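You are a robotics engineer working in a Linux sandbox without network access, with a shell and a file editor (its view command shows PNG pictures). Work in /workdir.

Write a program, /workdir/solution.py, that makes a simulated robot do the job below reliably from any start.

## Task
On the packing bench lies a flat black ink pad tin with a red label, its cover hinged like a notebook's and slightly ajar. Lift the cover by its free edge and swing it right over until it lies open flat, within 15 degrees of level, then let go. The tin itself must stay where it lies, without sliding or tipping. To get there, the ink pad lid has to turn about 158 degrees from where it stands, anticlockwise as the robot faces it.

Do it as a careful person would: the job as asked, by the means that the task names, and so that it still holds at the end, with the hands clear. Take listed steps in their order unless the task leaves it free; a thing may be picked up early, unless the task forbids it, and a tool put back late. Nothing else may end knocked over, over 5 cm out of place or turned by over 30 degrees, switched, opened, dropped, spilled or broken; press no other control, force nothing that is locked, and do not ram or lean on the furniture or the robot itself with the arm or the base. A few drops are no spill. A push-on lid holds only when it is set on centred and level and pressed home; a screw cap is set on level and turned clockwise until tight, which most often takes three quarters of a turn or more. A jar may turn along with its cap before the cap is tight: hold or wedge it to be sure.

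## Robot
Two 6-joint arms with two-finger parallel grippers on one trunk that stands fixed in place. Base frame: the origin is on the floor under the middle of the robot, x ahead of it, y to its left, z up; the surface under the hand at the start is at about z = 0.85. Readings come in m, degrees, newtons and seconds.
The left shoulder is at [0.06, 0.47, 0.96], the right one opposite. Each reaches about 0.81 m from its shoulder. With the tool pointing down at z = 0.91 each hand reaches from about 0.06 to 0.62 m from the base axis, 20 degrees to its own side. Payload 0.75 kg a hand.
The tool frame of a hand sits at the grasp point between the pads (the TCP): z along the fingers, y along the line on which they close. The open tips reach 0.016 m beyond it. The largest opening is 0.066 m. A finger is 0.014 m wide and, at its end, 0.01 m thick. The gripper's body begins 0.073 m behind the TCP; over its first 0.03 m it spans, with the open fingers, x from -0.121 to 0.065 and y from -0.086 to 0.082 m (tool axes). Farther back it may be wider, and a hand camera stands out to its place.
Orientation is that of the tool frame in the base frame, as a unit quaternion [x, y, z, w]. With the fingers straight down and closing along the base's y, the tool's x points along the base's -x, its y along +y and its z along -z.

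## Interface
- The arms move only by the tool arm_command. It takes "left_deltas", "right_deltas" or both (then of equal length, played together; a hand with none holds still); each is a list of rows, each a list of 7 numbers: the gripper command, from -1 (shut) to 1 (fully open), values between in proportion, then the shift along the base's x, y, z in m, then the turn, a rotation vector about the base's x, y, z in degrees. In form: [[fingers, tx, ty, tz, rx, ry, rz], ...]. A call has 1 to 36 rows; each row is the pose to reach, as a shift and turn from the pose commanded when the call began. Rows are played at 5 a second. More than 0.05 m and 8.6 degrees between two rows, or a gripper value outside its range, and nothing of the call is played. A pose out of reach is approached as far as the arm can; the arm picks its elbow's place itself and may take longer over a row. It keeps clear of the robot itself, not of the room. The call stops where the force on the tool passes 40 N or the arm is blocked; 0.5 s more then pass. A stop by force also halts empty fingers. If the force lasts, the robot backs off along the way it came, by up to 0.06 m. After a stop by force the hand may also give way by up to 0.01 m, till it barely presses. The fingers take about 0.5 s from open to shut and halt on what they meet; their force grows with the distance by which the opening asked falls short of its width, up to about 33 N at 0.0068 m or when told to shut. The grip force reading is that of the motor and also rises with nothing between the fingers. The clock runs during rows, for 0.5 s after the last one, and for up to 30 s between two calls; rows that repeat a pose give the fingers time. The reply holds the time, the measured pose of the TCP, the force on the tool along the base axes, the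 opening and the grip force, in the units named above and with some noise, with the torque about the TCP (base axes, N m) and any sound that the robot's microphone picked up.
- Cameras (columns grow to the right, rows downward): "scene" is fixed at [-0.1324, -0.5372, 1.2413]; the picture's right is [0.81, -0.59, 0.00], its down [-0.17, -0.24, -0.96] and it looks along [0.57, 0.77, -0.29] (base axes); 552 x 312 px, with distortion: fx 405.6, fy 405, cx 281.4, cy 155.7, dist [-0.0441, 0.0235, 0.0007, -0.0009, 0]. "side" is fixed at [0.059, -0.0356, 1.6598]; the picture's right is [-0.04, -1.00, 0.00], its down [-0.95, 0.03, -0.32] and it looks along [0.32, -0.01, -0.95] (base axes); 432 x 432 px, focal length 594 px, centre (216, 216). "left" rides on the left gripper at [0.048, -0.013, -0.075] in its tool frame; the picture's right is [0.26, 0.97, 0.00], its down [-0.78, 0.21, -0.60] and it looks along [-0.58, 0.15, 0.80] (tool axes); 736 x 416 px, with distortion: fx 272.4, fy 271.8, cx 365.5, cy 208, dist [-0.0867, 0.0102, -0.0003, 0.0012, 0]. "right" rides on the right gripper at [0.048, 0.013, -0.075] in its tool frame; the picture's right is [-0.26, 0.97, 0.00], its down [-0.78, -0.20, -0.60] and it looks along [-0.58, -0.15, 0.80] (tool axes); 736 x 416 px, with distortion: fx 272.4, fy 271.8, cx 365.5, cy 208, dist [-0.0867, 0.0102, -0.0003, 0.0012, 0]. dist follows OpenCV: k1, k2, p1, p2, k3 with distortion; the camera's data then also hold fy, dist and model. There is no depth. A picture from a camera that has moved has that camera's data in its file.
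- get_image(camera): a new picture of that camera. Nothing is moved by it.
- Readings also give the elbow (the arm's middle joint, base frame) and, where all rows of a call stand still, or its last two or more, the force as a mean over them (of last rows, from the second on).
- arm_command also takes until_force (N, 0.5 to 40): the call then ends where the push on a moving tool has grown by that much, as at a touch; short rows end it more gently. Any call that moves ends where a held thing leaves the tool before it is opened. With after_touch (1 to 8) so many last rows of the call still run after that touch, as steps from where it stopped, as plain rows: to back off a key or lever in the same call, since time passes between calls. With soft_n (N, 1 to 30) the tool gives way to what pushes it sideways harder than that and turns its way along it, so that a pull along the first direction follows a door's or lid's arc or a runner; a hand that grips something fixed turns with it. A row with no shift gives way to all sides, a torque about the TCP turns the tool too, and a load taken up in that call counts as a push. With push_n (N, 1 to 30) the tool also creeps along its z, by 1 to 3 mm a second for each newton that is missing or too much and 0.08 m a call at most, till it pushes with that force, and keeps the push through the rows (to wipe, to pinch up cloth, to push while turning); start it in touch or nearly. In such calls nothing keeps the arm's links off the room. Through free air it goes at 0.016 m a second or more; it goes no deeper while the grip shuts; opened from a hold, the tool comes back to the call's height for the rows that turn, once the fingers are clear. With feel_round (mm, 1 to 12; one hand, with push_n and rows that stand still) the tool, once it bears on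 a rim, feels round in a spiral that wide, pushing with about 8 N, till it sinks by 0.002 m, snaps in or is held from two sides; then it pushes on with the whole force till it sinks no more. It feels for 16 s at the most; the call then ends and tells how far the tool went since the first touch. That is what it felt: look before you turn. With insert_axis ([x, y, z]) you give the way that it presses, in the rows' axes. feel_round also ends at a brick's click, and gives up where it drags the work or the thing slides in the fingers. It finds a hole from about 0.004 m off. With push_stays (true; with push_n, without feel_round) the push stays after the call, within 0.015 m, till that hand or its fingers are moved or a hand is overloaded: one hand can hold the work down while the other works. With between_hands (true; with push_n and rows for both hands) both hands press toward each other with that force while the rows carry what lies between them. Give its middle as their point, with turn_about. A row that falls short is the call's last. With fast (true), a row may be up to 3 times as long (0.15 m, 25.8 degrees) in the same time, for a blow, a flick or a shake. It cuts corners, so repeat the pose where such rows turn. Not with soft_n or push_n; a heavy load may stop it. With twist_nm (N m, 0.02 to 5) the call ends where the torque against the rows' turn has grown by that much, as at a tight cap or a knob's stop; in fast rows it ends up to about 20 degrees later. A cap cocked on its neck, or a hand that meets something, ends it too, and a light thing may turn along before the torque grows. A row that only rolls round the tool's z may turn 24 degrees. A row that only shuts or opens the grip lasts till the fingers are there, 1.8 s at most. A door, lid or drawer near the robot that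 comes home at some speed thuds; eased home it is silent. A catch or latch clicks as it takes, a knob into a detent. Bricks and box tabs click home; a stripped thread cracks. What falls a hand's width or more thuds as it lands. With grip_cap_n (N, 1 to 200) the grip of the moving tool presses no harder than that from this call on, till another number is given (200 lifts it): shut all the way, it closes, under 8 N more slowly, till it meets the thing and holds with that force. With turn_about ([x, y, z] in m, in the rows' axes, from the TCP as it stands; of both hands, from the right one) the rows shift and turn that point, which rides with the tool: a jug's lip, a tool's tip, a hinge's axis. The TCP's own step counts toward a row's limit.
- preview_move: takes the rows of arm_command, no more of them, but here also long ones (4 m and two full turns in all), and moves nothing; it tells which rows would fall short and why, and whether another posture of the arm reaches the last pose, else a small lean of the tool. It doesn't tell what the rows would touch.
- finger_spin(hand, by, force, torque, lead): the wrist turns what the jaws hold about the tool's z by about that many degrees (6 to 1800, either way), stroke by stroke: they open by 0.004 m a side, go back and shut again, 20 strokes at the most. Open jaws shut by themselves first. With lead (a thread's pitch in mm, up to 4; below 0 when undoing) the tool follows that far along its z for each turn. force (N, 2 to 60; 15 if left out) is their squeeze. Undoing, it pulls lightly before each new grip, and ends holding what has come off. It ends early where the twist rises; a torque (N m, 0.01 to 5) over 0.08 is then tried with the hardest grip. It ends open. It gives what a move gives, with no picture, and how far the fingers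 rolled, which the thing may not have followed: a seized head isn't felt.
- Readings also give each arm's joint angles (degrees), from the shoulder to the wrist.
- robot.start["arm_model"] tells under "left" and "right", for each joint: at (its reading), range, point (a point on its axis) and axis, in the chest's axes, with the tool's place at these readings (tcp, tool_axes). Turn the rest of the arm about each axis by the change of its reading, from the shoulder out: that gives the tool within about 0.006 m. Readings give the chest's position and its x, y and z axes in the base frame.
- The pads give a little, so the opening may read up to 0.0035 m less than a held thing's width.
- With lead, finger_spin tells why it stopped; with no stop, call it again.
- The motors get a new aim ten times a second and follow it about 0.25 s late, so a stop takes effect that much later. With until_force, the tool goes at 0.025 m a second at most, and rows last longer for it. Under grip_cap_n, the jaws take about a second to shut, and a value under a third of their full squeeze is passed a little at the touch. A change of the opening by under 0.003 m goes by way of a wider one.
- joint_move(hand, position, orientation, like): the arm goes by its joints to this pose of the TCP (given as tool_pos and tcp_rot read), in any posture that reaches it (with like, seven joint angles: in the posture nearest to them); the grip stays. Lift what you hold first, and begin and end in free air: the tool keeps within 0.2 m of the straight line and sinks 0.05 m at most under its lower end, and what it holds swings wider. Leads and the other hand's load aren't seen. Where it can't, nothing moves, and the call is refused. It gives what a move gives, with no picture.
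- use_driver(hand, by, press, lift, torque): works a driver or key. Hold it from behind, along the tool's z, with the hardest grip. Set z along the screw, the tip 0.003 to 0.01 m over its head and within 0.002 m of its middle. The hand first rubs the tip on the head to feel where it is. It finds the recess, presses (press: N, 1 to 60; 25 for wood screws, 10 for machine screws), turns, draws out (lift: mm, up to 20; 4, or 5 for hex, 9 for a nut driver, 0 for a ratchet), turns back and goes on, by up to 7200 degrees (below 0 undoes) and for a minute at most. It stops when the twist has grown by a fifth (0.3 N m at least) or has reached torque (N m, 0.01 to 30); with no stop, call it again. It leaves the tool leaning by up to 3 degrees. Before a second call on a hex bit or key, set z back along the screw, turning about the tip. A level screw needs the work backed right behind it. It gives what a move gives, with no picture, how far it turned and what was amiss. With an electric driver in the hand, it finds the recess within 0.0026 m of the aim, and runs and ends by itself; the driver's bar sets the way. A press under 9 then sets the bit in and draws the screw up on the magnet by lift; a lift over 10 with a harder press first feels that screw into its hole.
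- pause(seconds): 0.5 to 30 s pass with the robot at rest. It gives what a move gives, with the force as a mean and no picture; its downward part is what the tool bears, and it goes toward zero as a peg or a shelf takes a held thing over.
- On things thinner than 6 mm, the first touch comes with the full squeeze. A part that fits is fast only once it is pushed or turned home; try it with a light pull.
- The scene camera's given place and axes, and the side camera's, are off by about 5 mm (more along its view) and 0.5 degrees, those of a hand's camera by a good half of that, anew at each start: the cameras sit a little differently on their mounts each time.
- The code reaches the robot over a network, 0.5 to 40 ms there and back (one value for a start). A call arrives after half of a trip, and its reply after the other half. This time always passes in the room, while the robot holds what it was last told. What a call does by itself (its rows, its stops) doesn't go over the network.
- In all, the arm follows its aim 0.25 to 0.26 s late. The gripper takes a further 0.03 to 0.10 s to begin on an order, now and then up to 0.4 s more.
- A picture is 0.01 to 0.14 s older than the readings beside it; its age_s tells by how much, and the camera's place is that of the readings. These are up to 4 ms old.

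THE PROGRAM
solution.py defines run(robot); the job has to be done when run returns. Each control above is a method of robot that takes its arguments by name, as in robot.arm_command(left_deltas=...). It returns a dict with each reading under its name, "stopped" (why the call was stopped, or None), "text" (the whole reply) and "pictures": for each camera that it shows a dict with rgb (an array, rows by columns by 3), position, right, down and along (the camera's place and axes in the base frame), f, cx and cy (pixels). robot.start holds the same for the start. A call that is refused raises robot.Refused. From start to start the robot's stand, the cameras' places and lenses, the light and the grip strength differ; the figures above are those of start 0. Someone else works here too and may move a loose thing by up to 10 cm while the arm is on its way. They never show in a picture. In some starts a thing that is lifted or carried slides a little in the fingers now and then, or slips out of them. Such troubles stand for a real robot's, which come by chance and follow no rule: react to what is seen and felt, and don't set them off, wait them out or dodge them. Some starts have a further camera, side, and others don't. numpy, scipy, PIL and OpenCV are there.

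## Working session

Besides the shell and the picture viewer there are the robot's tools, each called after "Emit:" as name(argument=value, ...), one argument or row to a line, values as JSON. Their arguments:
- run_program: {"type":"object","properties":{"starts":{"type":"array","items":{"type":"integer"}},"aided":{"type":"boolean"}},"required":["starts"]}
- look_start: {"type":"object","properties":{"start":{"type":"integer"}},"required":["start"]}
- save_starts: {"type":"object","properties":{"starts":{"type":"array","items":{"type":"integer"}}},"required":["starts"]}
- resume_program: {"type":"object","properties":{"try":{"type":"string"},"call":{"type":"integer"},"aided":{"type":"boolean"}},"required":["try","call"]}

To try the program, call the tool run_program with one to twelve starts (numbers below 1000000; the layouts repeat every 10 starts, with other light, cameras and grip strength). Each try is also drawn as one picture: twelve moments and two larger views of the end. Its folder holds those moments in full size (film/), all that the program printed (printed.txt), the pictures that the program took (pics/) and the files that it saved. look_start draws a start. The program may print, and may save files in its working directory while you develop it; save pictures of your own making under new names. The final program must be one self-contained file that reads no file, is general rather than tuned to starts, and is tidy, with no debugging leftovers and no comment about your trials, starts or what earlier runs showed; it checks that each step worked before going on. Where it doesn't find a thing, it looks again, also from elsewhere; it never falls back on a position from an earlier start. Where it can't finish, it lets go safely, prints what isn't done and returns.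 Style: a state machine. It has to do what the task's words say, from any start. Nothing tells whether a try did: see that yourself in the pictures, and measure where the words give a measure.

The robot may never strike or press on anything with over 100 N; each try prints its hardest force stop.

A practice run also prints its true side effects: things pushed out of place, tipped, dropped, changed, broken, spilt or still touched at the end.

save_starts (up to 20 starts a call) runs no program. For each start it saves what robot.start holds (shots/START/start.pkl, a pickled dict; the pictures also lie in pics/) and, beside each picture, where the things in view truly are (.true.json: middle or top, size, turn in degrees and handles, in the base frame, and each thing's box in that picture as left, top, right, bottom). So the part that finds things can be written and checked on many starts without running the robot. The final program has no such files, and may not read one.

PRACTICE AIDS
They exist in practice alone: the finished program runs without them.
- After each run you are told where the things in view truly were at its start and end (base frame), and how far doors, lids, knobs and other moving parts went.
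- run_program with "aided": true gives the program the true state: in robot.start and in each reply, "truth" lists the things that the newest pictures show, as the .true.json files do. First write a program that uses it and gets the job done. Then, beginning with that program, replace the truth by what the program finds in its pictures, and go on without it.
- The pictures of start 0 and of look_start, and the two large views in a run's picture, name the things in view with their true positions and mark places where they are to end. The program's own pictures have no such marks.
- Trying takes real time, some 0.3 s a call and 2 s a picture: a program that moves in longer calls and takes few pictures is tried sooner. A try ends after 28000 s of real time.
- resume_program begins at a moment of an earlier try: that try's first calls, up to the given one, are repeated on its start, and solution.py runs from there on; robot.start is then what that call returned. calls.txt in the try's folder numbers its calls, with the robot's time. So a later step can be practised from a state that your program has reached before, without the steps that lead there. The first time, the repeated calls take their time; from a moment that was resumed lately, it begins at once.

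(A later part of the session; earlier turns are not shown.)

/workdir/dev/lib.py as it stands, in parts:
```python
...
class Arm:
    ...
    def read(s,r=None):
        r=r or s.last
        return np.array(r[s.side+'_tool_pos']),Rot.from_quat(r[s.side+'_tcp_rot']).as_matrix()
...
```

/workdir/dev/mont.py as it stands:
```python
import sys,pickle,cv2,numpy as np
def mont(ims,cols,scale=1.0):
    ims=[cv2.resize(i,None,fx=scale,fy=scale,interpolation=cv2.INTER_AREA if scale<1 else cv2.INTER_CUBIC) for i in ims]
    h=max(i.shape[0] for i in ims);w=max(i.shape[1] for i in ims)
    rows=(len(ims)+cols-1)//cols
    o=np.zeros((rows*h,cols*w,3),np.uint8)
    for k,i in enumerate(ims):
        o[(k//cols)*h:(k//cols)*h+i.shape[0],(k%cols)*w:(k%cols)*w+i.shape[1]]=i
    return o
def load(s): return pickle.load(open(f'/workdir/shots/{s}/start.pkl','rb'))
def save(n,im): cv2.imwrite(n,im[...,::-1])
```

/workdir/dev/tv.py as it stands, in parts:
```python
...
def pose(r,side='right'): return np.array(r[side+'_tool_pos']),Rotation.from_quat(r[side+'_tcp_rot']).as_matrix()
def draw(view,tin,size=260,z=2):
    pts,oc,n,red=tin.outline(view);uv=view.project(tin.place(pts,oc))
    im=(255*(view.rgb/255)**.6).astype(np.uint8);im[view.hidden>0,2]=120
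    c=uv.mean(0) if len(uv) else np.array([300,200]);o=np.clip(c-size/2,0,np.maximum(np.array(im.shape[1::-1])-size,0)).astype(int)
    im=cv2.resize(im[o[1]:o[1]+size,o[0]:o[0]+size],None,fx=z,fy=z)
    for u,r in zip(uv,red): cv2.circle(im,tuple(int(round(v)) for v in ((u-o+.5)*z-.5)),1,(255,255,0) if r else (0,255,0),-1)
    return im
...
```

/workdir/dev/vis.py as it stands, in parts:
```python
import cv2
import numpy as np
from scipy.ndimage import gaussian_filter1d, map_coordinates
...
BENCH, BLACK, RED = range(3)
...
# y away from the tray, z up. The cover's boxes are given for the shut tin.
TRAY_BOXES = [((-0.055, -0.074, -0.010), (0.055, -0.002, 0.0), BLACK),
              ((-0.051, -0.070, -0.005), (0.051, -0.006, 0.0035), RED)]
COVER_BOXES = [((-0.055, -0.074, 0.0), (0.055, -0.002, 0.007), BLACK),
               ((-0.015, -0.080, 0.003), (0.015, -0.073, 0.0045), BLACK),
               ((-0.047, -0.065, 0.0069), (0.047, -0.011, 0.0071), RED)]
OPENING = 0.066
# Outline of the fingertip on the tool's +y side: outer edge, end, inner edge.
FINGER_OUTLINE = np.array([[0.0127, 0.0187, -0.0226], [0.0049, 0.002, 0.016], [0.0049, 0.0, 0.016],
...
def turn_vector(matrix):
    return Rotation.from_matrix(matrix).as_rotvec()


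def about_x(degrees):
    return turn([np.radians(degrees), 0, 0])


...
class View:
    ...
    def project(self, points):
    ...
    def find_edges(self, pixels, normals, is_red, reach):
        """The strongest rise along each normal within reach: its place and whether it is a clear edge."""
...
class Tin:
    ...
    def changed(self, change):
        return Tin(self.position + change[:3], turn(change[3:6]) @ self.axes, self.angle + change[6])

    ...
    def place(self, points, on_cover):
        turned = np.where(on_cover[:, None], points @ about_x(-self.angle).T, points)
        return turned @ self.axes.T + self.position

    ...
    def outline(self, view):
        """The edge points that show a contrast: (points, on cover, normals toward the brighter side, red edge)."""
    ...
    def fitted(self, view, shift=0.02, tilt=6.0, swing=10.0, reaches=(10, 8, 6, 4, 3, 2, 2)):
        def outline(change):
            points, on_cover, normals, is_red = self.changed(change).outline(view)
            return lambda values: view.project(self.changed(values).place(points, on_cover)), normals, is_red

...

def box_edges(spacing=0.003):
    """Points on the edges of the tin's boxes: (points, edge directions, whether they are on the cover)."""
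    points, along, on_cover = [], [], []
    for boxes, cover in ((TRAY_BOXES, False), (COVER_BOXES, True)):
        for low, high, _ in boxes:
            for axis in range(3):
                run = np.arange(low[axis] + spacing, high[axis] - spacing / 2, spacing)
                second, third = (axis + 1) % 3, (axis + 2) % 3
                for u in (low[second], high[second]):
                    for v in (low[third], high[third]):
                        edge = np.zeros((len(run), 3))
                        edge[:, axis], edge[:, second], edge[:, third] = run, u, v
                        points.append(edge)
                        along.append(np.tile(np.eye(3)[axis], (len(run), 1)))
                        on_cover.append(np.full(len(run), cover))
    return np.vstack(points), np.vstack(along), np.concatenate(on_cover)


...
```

View /workdir/dev/m.png

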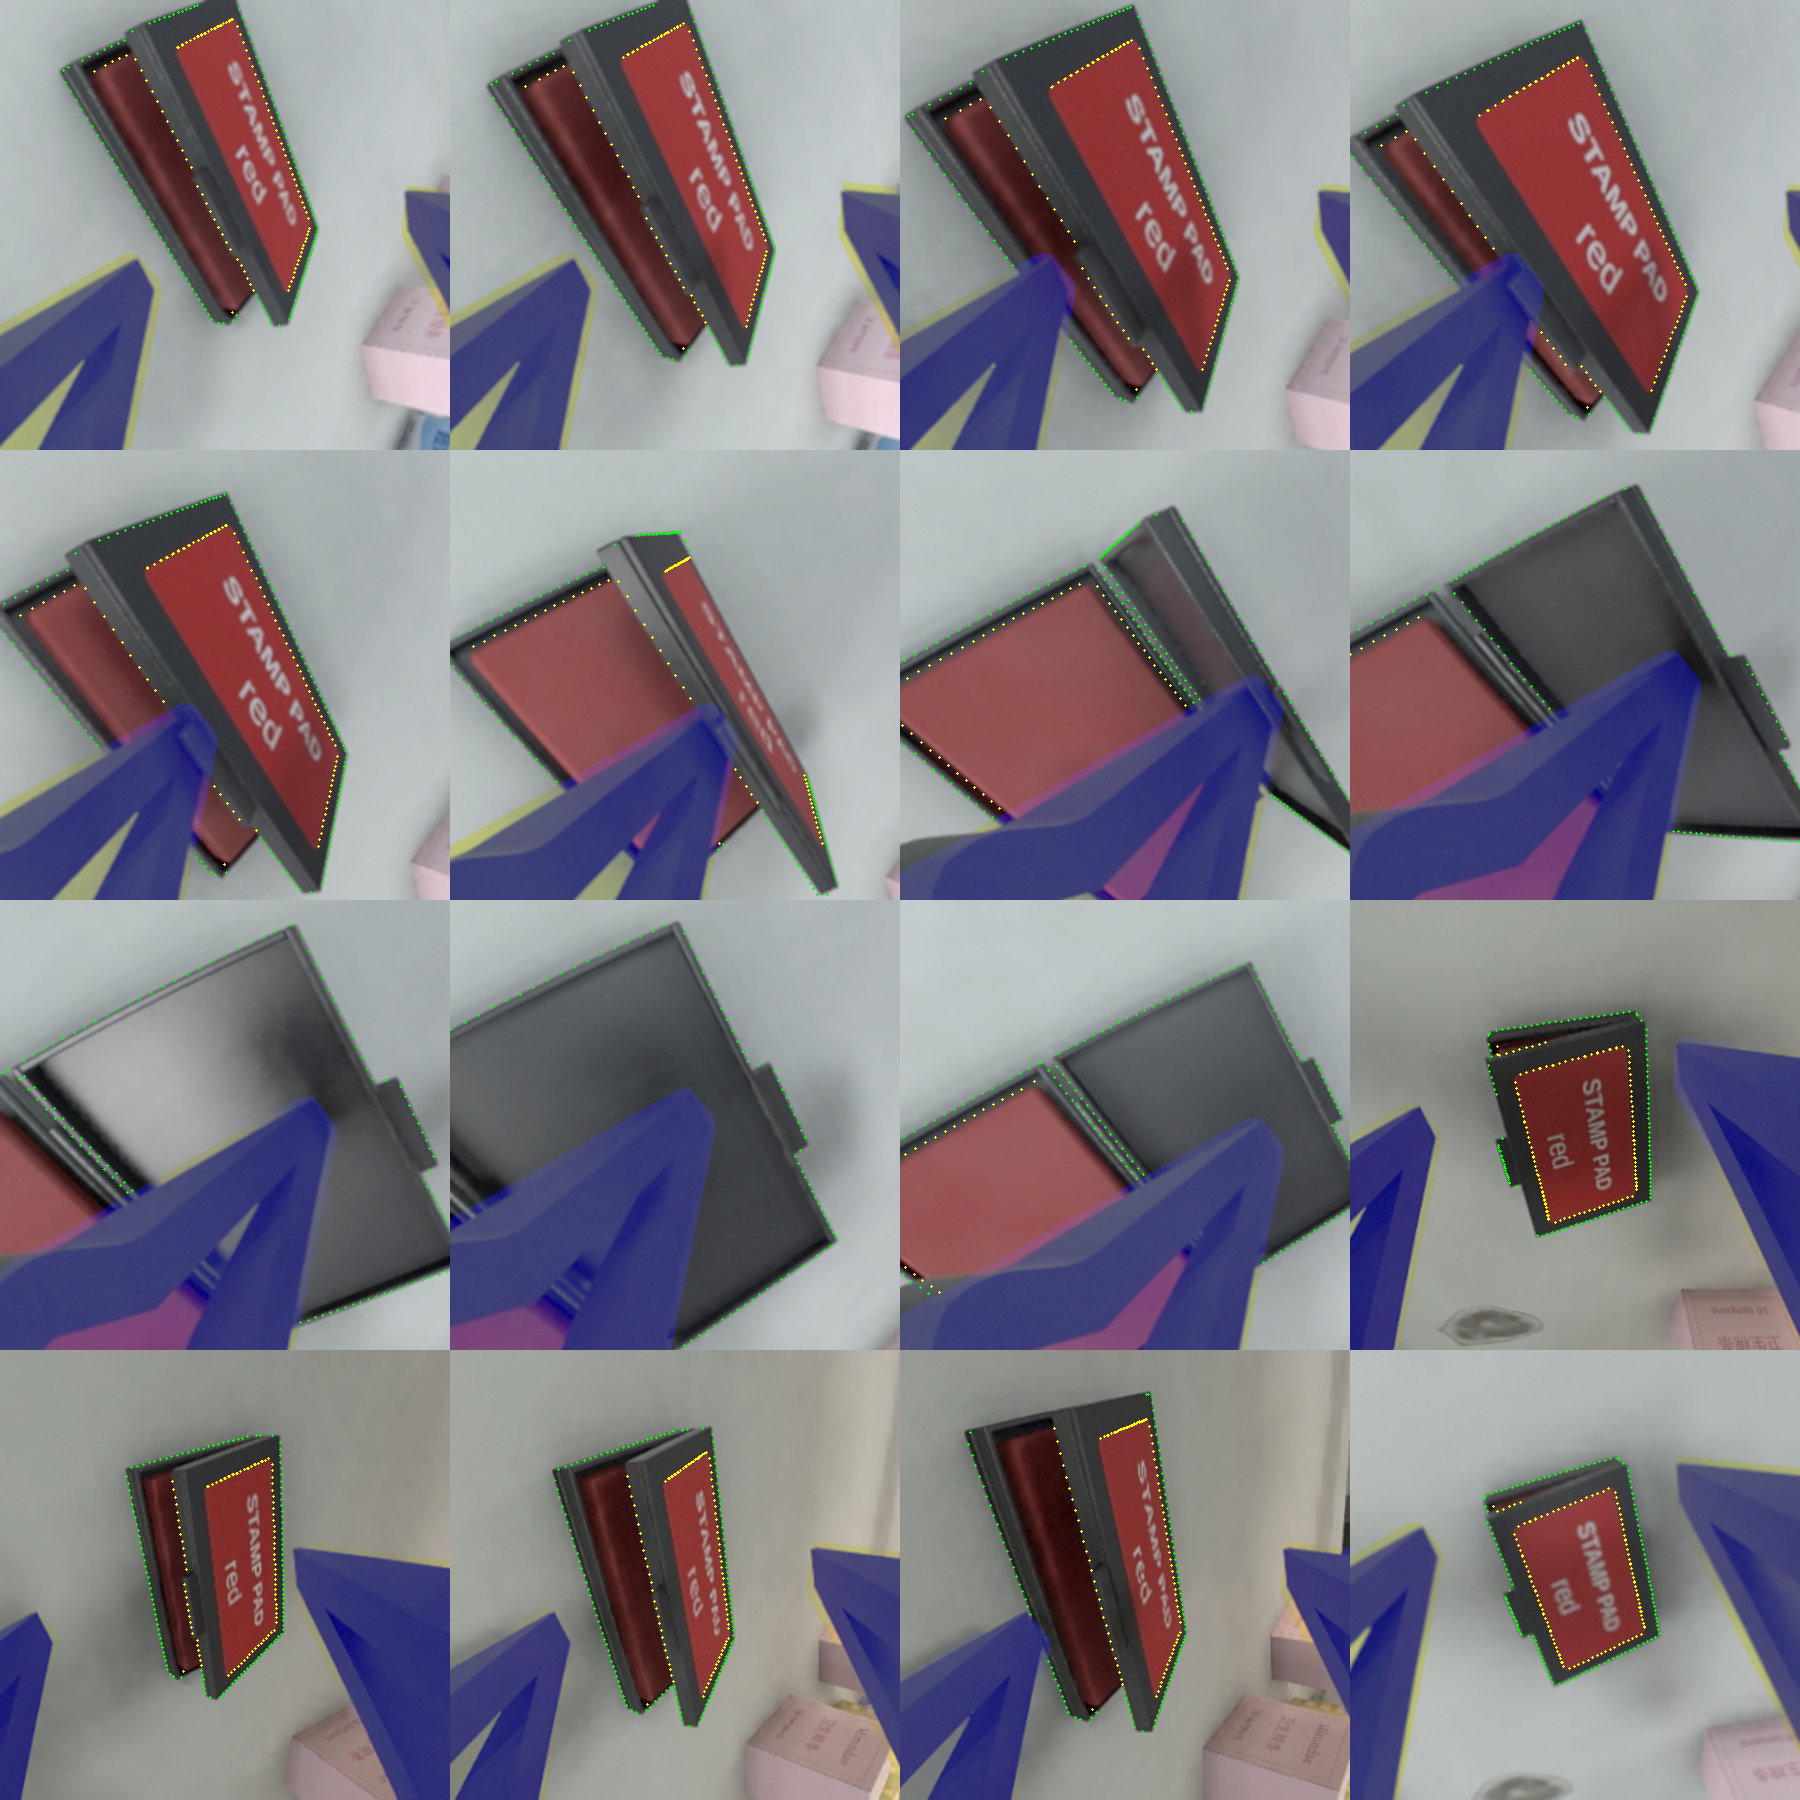

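```bash
cd /workdir/dev; cat > geo2.py <<'E'
import vis
from tv import *
from scipy.optimize import least_squares
np.set_printoptions(precision=2,suppress=True,linewidth=190)
data=pickle.load(open('geo.pkl','rb'))
data=[d for d in data if abs(d[1].angle-d[2])<3]
g=dict(ty0=-.074,ty1=-.002,tz1=0.,px=.0505,py0=-.0695,py1=-.0065,pz=.003,cx=.055,cy0=-.074,cy1=-.002,cz0=0.,cz1=.007,bx=.015,by0=-.080,bz0=.003,bz1=.0045,lx=.047,ly0=-.065,ly1=-.011,bl=0,br=0)
def boxes(g):
    return ([((-.055,g['ty0'],-.01),(.055,g['ty1'],g['tz1']),BLACK),((-g['px'],g['py0'],-.005),(g['px'],g['py1'],g['pz']),RED),((-.045,-.003,-.002),(.045,.002,.002),BLACK)],
     [((-g['cx'],g['cy0'],g['cz0']),(g['cx'],g['cy1'],g['cz1']),BLACK),((-g['bx'],g['by0'],g['bz0']),(g['bx'],-.072,g['bz1']),BLACK),((-g['lx'],g['ly0'],g['cz1']),(g['lx'],g['ly1'],g['cz1']+1e-6),RED)])
FR=[];
for b,(low,high,_) in enumerate(sum(boxes(g),[])):
    for axis in range(3):
        n=int((high[axis]-low[axis])/.003)
        if n<2 or b==2: continue
        s2,s3=(axis+1)%3,(axis+2)%3
        for u in (0,1):
            for v in (0,1):
                for k in range(n):
                    f=np.zeros(3);f[axis]=(k+.5)/n*.9+.05;f[s2]=u;f[s3]=v
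                    if b==5 and f[2]==0: continue
                    FR.append((b,f,np.eye(3)[axis]))
B=np.array([f[0] for f in FR]);F=np.array([f[1] for f in FR]);AL=np.array([f[2] for f in FR])
def pts(g):
    bx=sum(boxes(g),[]);lo=np.array([b[0] for b in bx])[B];hi=np.array([b[1] for b in bx])[B];return lo+F*(hi-lo)
names=list(g)
for it in range(5):
    vis.TRAY_BOXES,vis.COVER_BOXES=boxes(g);P0=pts(g);vis.box_edges=lambda:(P0,AL,B>=3)
    obs=[]
    for d in data:
        v,t=d[:2];t.angle=d[2]
        if it==0: t=d[1]=t.fitted(v,.005,2,.01,(4,3,2))
        p,oc,n,red=t.outline(v);idx=np.array([np.argmin(np.abs(P0-q).sum(1)) for q in p])
        tg,ok=v.find_edges(v.project(t.place(p,oc)),n,red,3);obs.append((idx[ok],oc[ok],n[ok],red[ok],tg[ok]))
    x0=np.r_[[g[n] for n in names],np.zeros(6*len(data))];N=len(names)
    def res(x):
        gg=dict(zip(names,x));P=pts(gg);o=[]
        for j,(d,(idx,oc,n,red,tg)) in enumerate(zip(data,obs)):
            t=d[1].changed(np.r_[x[N+6*j:N+6*j+6],0])
            o.append(((d[0].project(t.place(P[idx],oc))-tg)*n).sum(1)+np.where(red,gg['br'],gg['bl'])*1000)
        return np.concatenate(o+[(x[:N]-x0[:N])*1000])
    r=least_squares(res,x0,loss='cauchy',f_scale=.4,x_scale=1e-3,max_nfev=12)
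    g=dict(zip(names,r.x))
    for j,d in enumerate(data): d[1]=d[1].changed(np.r_[r.x[N+6*j:N+6*j+6],0])
    print({k:round(float(v)*1000,2) for k,v in g.items()},np.median(np.abs(r.fun)))
for v,t,a,s,r in data:
    p,R=pose(r);tip=p+R@[0,-.033,.016];tt=t.axes.T@(tip-t.position);l=about_x(a)@tt
    print(s,'pivot',(tip-tt)*1000,'rot',np.degrees(turn_vector(t.axes)),'tip',tt*1000,'lid frame',l*1000)
save('m.png',mont([draw(d[0],d[1],300,1.5) for d in data[-11:]+data[:1]],4))
E
time python3 geo2.py
```

```text
{'ty0': -73.89, 'ty1': -2.05, 'tz1': -0.17, 'px': 49.87, 'py0': -68.86, 'py1': -8.12, 'pz': 3.27, 'cx': 55.0, 'cy0': -73.91, 'cy1': -1.73, 'cz0': 0.0, 'cz1': 6.89, 'bx': 14.36, 'by0': -79.88, 'bz0': 1.91, 'bz1': 5.23, 'lx': 46.3, 'ly0': -64.25, 'ly1': -11.82, 'bl': -0.37, 'br': -0.31} 0.13393038156913215
{'ty0': -73.54, 'ty1': -1.68, 'tz1': 0.13, 'px': 49.84, 'py0': -68.46, 'py1': -7.16, 'pz': 3.39, 'cx': 54.91, 'cy0': -73.64, 'cy1': -1.71, 'cz0': 0.33, 'cz1': 7.08, 'bx': 14.84, 'by0': -79.63, 'bz0': 2.85, 'bz1': 5.18, 'lx': 46.17, 'ly0': -63.87, 'ly1': -11.66, 'bl': -0.6, 'br': -0.15} 0.10472807412713825
{'ty0': -73.44, 'ty1': -1.63, 'tz1': 0.2, 'px': 49.85, 'py0': -68.4, 'py1': -7.13, 'pz': 3.35, 'cx': 54.93, 'cy0': -73.53, 'cy1': -1.66, 'cz0': 0.38, 'cz1': 7.13, 'bx': 14.88, 'by0': -79.51, 'bz0': 2.9, 'bz1': 5.24, 'lx': 46.18, 'ly0': -63.71, 'ly1': -11.64, 'bl': -0.58, 'br': -0.17} 0.09479737481625569
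{'ty0': -73.44, 'ty1': -1.64, 'tz1': 0.2, 'px': 49.85, 'py0': -68.4, 'py1': -7.12, 'pz': 3.34, 'cx': 54.94, 'cy0': -73.54, 'cy1': -1.67, 'cz0': 0.39, 'cz1': 7.13, 'bx': 14.9, 'by0': -79.49, 'bz0': 2.9, 'bz1': 5.26, 'lx': 46.18, 'ly0': -63.7, 'ly1': -11.64, 'bl': -0.58, 'br': -0.18} 0.09648439321004831
{'ty0': -73.45, 'ty1': -1.66, 'tz1': 0.21, 'px': 49.85, 'py0': -68.43, 'py1': -7.12, 'pz': 3.33, 'cx': 54.94, 'cy0': -73.56, 'cy1': -1.69, 'cz0': 0.38, 'cz1': 7.12, 'bx': 14.9, 'by0': -79.51, 'bz0': 2.89, 'bz1': 5.25, 'lx': 46.18, 'ly0': -63.72, 'ly1': -11.66, 'bl': -0.58, 'br': -0.18} 0.09638761662256945
0 pivot [357.25 -59.64 860.79] rot [ 1.7   0.76 -5.99] tip [-68.69 -69.    94.68] lid frame [-68.69 -94.16  69.71]
0 pivot [361.61 -62.98 863.38] rot [ 1.25  3.11 -5.92] tip [ -33.07 -137.62   59.33] lid frame [ -33.07 -149.07   15.46]
0 pivot [363.41 -66.17 861.59] rot [ 0.41  4.53 -5.  ] tip [ -23.08 -112.74   28.98] lid frame [ -23.08 -116.25   -6.06]
0 pivot [363.61 -66.27 860.84] rot [ 0.24  4.74 -4.73] tip [ -6.85 -95.31  21.18] lid frame [ -6.85 -97.28  -8.29]
1 pivot [367.58  39.81 857.01] rot [-2.44 -4.88  1.58] tip [-78.35 -67.12 100.1 ] lid frame [-78.35 -93.98  75.45]
1 pivot [359.38  38.33 850.57] rot [-3.6  -3.37  4.11] tip [ -32.05 -138.33   72.06] lid frame [ -32.05 -153.55   27.4 ]
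1 pivot [347.68  43.55 848.56] rot [-3.15 -2.55  5.37] tip [  -9.15 -121.97   44.85] lid frame [  -9.15 -129.8     6.32]
1 pivot [344.7   45.48 847.83] rot [-3.04 -2.43  5.38] tip [  11.5  -107.5    37.56] lid frame [  11.5  -113.81    3.7 ]
5 pivot [363.53 -22.9  861.9 ] rot [-1.28  3.67 -2.48] tip [-73.43 -54.73  92.97] lid frame [-73.43 -80.03  72.35]
5 pivot [362.65 -15.9  862.07] rot [ 0.81  4.81 -1.27] tip [ -35.07 -134.47   60.48] lid frame [ -35.07 -146.4    17.5 ]
5 pivot [368.41 -10.68 868.06] rot [ 2.99  3.88 -0.86] tip [ -28.58 -117.2    22.48] lid frame [ -28.58 -118.56  -13.6 ]
6 pivot [360.33 -57.8  859.82] rot [-0.02 -0.82 -3.22] tip [-69.77 -69.8   95.48] lid frame [-69.77 -95.16  70.24]
6 pivot [361.71 -61.29 860.83] rot [-0.65  1.22 -2.58] tip [ -33.28 -139.24   60.77] lid frame [ -33.28 -151.04   16.35]
6 pivot [360.   -62.45 858.09] rot [-0.87  2.16 -1.72] tip [ -20.06 -113.76   30.5 ] lid frame [ -20.06 -117.67   -4.92]
6 pivot [359.8  -62.25 857.74] rot [-0.93  2.29 -1.42] tip [ -3.64 -98.85  22.29] lid frame [  -3.64 -100.99   -8.29]
2 pivot [370.54 -18.17 859.68] rot [-2.   -0.62  4.51] tip [-10.74 -65.04 142.72] lid frame [ -10.74 -104.74  116.74]
2 pivot [370.6  -17.37 859.97] rot [-2.21 -0.44  4.61] tip [ 17.5  -63.96  95.61] lid frame [ 17.5  -89.63  72.1 ]
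2 pivot [364.56 -15.48 855.82] rot [-1.75 -1.93  5.61] tip [  -7.48 -149.45   40.16] lid frame [  -7.48 -154.62   -6.37]
2 pivot [362.43 -12.93 856.38] rot [-1.34 -2.75  5.33] tip [  -4.1  -120.21   22.11] lid frame [  -4.1  -121.32  -14.85]
2 pivot [370.   -18.13 860.95] rot [-2.6  -0.2   5.05] tip [ -11.73 -165.51  102.42] lid frame [ -11.73 -188.56   48.24]
2 pivot [371.75 -18.66 859.71] rot [-2.28 -0.86  5.21] tip [-102.99  -68.01   34.92] lid frame [-102.99  -75.34   12.99]
2 pivot [371.55 -18.5  859.92] rot [-2.24 -0.73  5.  ] tip [-85.15 -66.5   76.38] lid frame [-85.15 -86.3   53.  ]
2 pivot [371.2  -17.85 860.31] rot [-2.3  -0.36  4.65] tip [-15.01 -64.25 103.29] lid frame [-15.01 -92.2   79.35]
2 pivot [366.81 -24.08 846.75] rot [-5.17  1.87  4.14] tip [ -7.47 -30.7  105.87] lid frame [ -7.47 -60.95  91.84]
2 pivot [370.02 -18.22 859.74] rot [-2.55  0.37  4.08] tip [-10.39 -34.78  94.8 ] lid frame [-10.39 -61.54  80.06]
22 pivot [361.52 -11.53 856.83] rot [-0.98 -3.36  4.9 ] tip [  -4.6  -107.89   32.67] lid frame [  -4.6  -112.72   -1.09]
22 pivot [361.51 -11.81 857.09] rot [-0.89 -3.39  4.93] tip [ -7.35 -92.83  16.06] lid frame [ -7.35 -93.38 -12.44]
22 pivot [361.81 -11.78 857.23] rot [-0.96 -3.4   5.01] tip [ -7.76 -73.36  12.92] lid frame [ -7.76 -73.87  -9.61]
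22 pivot [361.96 -12.25 856.4 ] rot [-1.1  -3.24  5.12] tip [ -9.15 -64.8   17.66] lid frame [ -9.15 -67.12  -2.52]
22 pivot [362.49  -8.07 855.79] rot [-1.35 -3.05  3.61] tip [ -8.86 -56.64  30.35] lid frame [ -8.86 -64.25  -1.59]
22 pivot [363.09  -6.31 854.89] rot [-1.21 -3.26  1.99] tip [ -9.34 -35.27  54.66] lid frame [ -9.34 -65.02   2.01]
22 pivot [365.21  -7.15 854.59] rot [-1.58 -3.2   2.21] tip [-8.74  2.41 65.68] lid frame [ -8.74 -65.49   5.5 ]
22 pivot [367.64  -7.28 854.26] rot [-1.8  -3.28  2.11] tip [-12.43  32.69  50.7 ] lid frame [-12.43 -60.11   5.06]
22 pivot [368.49  -7.85 855.55] rot [-2.46 -2.43  2.46] tip [-12.89  50.6   27.49] lid frame [-12.89 -57.47   3.6 ]
22 pivot [368.92  -7.99 855.32] rot [-1.85 -2.94  2.29] tip [-13.92  55.35  12.26] lid frame [-13.92 -56.69   0.21]
22 pivot [369.23  -8.7  855.13] rot [-1.55 -2.95  2.15] tip [-15.76  36.26  66.01] lid frame [-15.76 -48.19 -57.88]
real	1m21.594s
user	1m31.704s
sys	0m1.395s
```

View /workdir/dev/m.png

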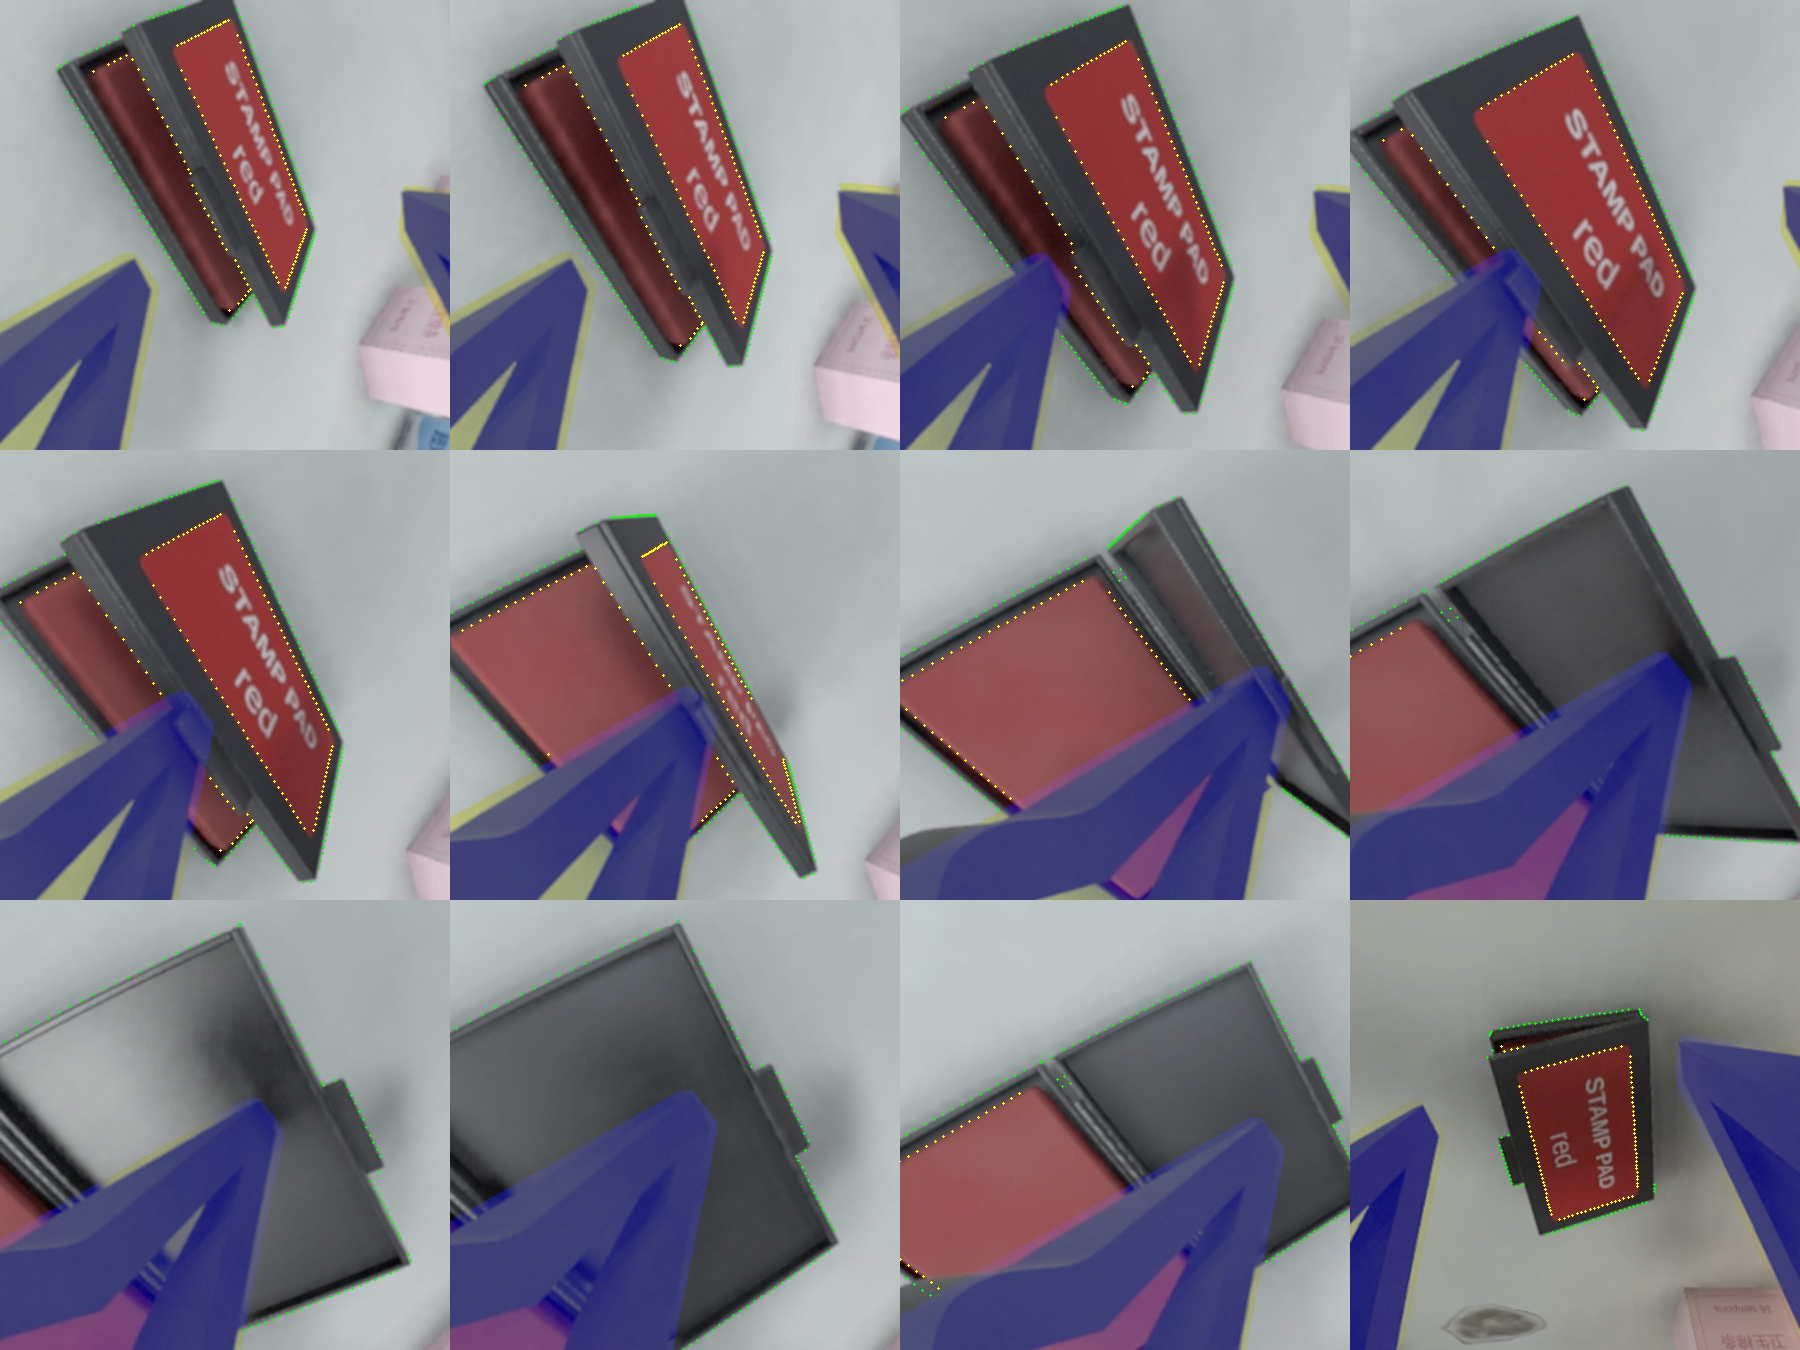

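```bash
cd /workdir/dev; python3 - <<'E'
s=open('vis.py').read()
a=s.index('TRAY_BOXES = ');b=s.index('OPENING =')
s=s[:a]+'''TRAY_BOXES = [((-0.055, -0.074, -0.010), (0.055, -0.002, 0.0), BLACK),
              ((-0.050, -0.069, -0.005), (0.050, -0.0073, 0.0033), RED),
              ((-0.045, -0.003, -0.002), (0.045, 0.002, 0.002), BLACK)]
COVER_BOXES = [((-0.055, -0.074, 0.0002), (0.055, -0.002, 0.007), BLACK),
               ((-0.015, -0.080, 0.0028), (0.015, -0.073, 0.0052), BLACK),
               ((-0.0462, -0.064, 0.007), (0.0462, -0.012, 0.007001), RED)]
'''+s[b:]
s=s.replace("""                for u in (low[second], high[second]):
                    for v in (low[third], high[third]):""","""                for u in {round(low[second], 5), round(high[second], 5)}:
                    for v in {round(low[third], 5), round(high[third], 5)}:""")
s=s.replace("def box_edges(","@functools.cache\ndef box_edges(").replace("import cv2\n","import functools\n\nimport cv2\n")
open('vis.py','w').write(s)
E
cat > geo3.py <<'E'
import vis
from tv import *
from scipy.optimize import least_squares
np.set_printoptions(precision=2,suppress=True,linewidth=190)
data=pickle.load(open('geo.pkl','rb'))
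data=[d for d in data if abs(d[1].angle-d[2])<3][:21]
for gam in (1,1.6,2.2,3):
  out={}
  for v,t,a,s,r in data:
    lin=100*(v.rgb/100)**gam/gam;v.light=lin[...,1];v.red=lin[...,0]-lin[...,1]
    t=t.fitted(v,.005,2,1,(4,3,2));p,oc,n,red=t.outline(v);tg,ok=v.find_edges(v.project(t.place(p,oc)),n,red,3)
    f=lambda x:(((v.project(t.changed(x[:7]).place(p,oc))-tg)*n).sum(1)+np.where(red,x[8],x[7])*1000)[ok]
    r=least_squares(f,np.zeros(9),loss='cauchy',f_scale=.4,x_scale=1e-3)
    out.setdefault(s,[]).append(np.r_[r.x[7:]*1000,np.median(np.abs(r.fun)),t.angle,t.quality])
  print(gam,{s:np.median(o,0) for s,o in out.items()})
E
python3 geo3.py
```

```text
1 {0: array([-0.29, -0.16,  0.08, 17.15,  0.99]), 1: array([-0.8 , -0.23,  0.06, 16.86,  0.93]), 5: array([-0.39, -0.19,  0.09, 17.11,  1.  ]), 6: array([-0.36, -0.2 ,  0.07, 17.24,  0.98]), 2: array([-0.71, -0.3 ,  0.06, 17.03,  0.87])}
1.6 {0: array([-0.23,  0.12,  0.07, 17.19,  0.88]), 1: array([-0.21, -0.16,  0.06, 17.14,  0.87]), 5: array([-0.14, -0.  ,  0.08, 17.21,  0.9 ]), 6: array([ 0.06, -0.14,  0.08, 17.33,  0.93]), 2: array([-0.17, -0.18,  0.07, 17.3 ,  0.91])}
2.2 {0: array([-0.14,  0.3 ,  0.07, 17.25,  0.88]), 1: array([ 0.  ,  0.12,  0.06, 17.29,  0.87]), 5: array([-0.13,  0.3 ,  0.06, 17.34,  0.89]), 6: array([-0.03,  0.19,  0.08, 17.33,  0.9 ]), 2: array([-0.07,  0.11,  0.06, 17.38,  0.92])}
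3 {0: array([-0.08,  0.5 ,  0.08, 17.3 ,  0.82]), 1: array([ 0.18,  0.4 ,  0.06, 17.54,  0.85]), 5: array([ 0.02,  0.47,  0.07, 17.46,  0.84]), 6: array([ 0.07,  0.4 ,  0.08, 17.36,  0.89]), 2: array([ 0.04,  0.39,  0.06, 17.67,  0.87])}
```

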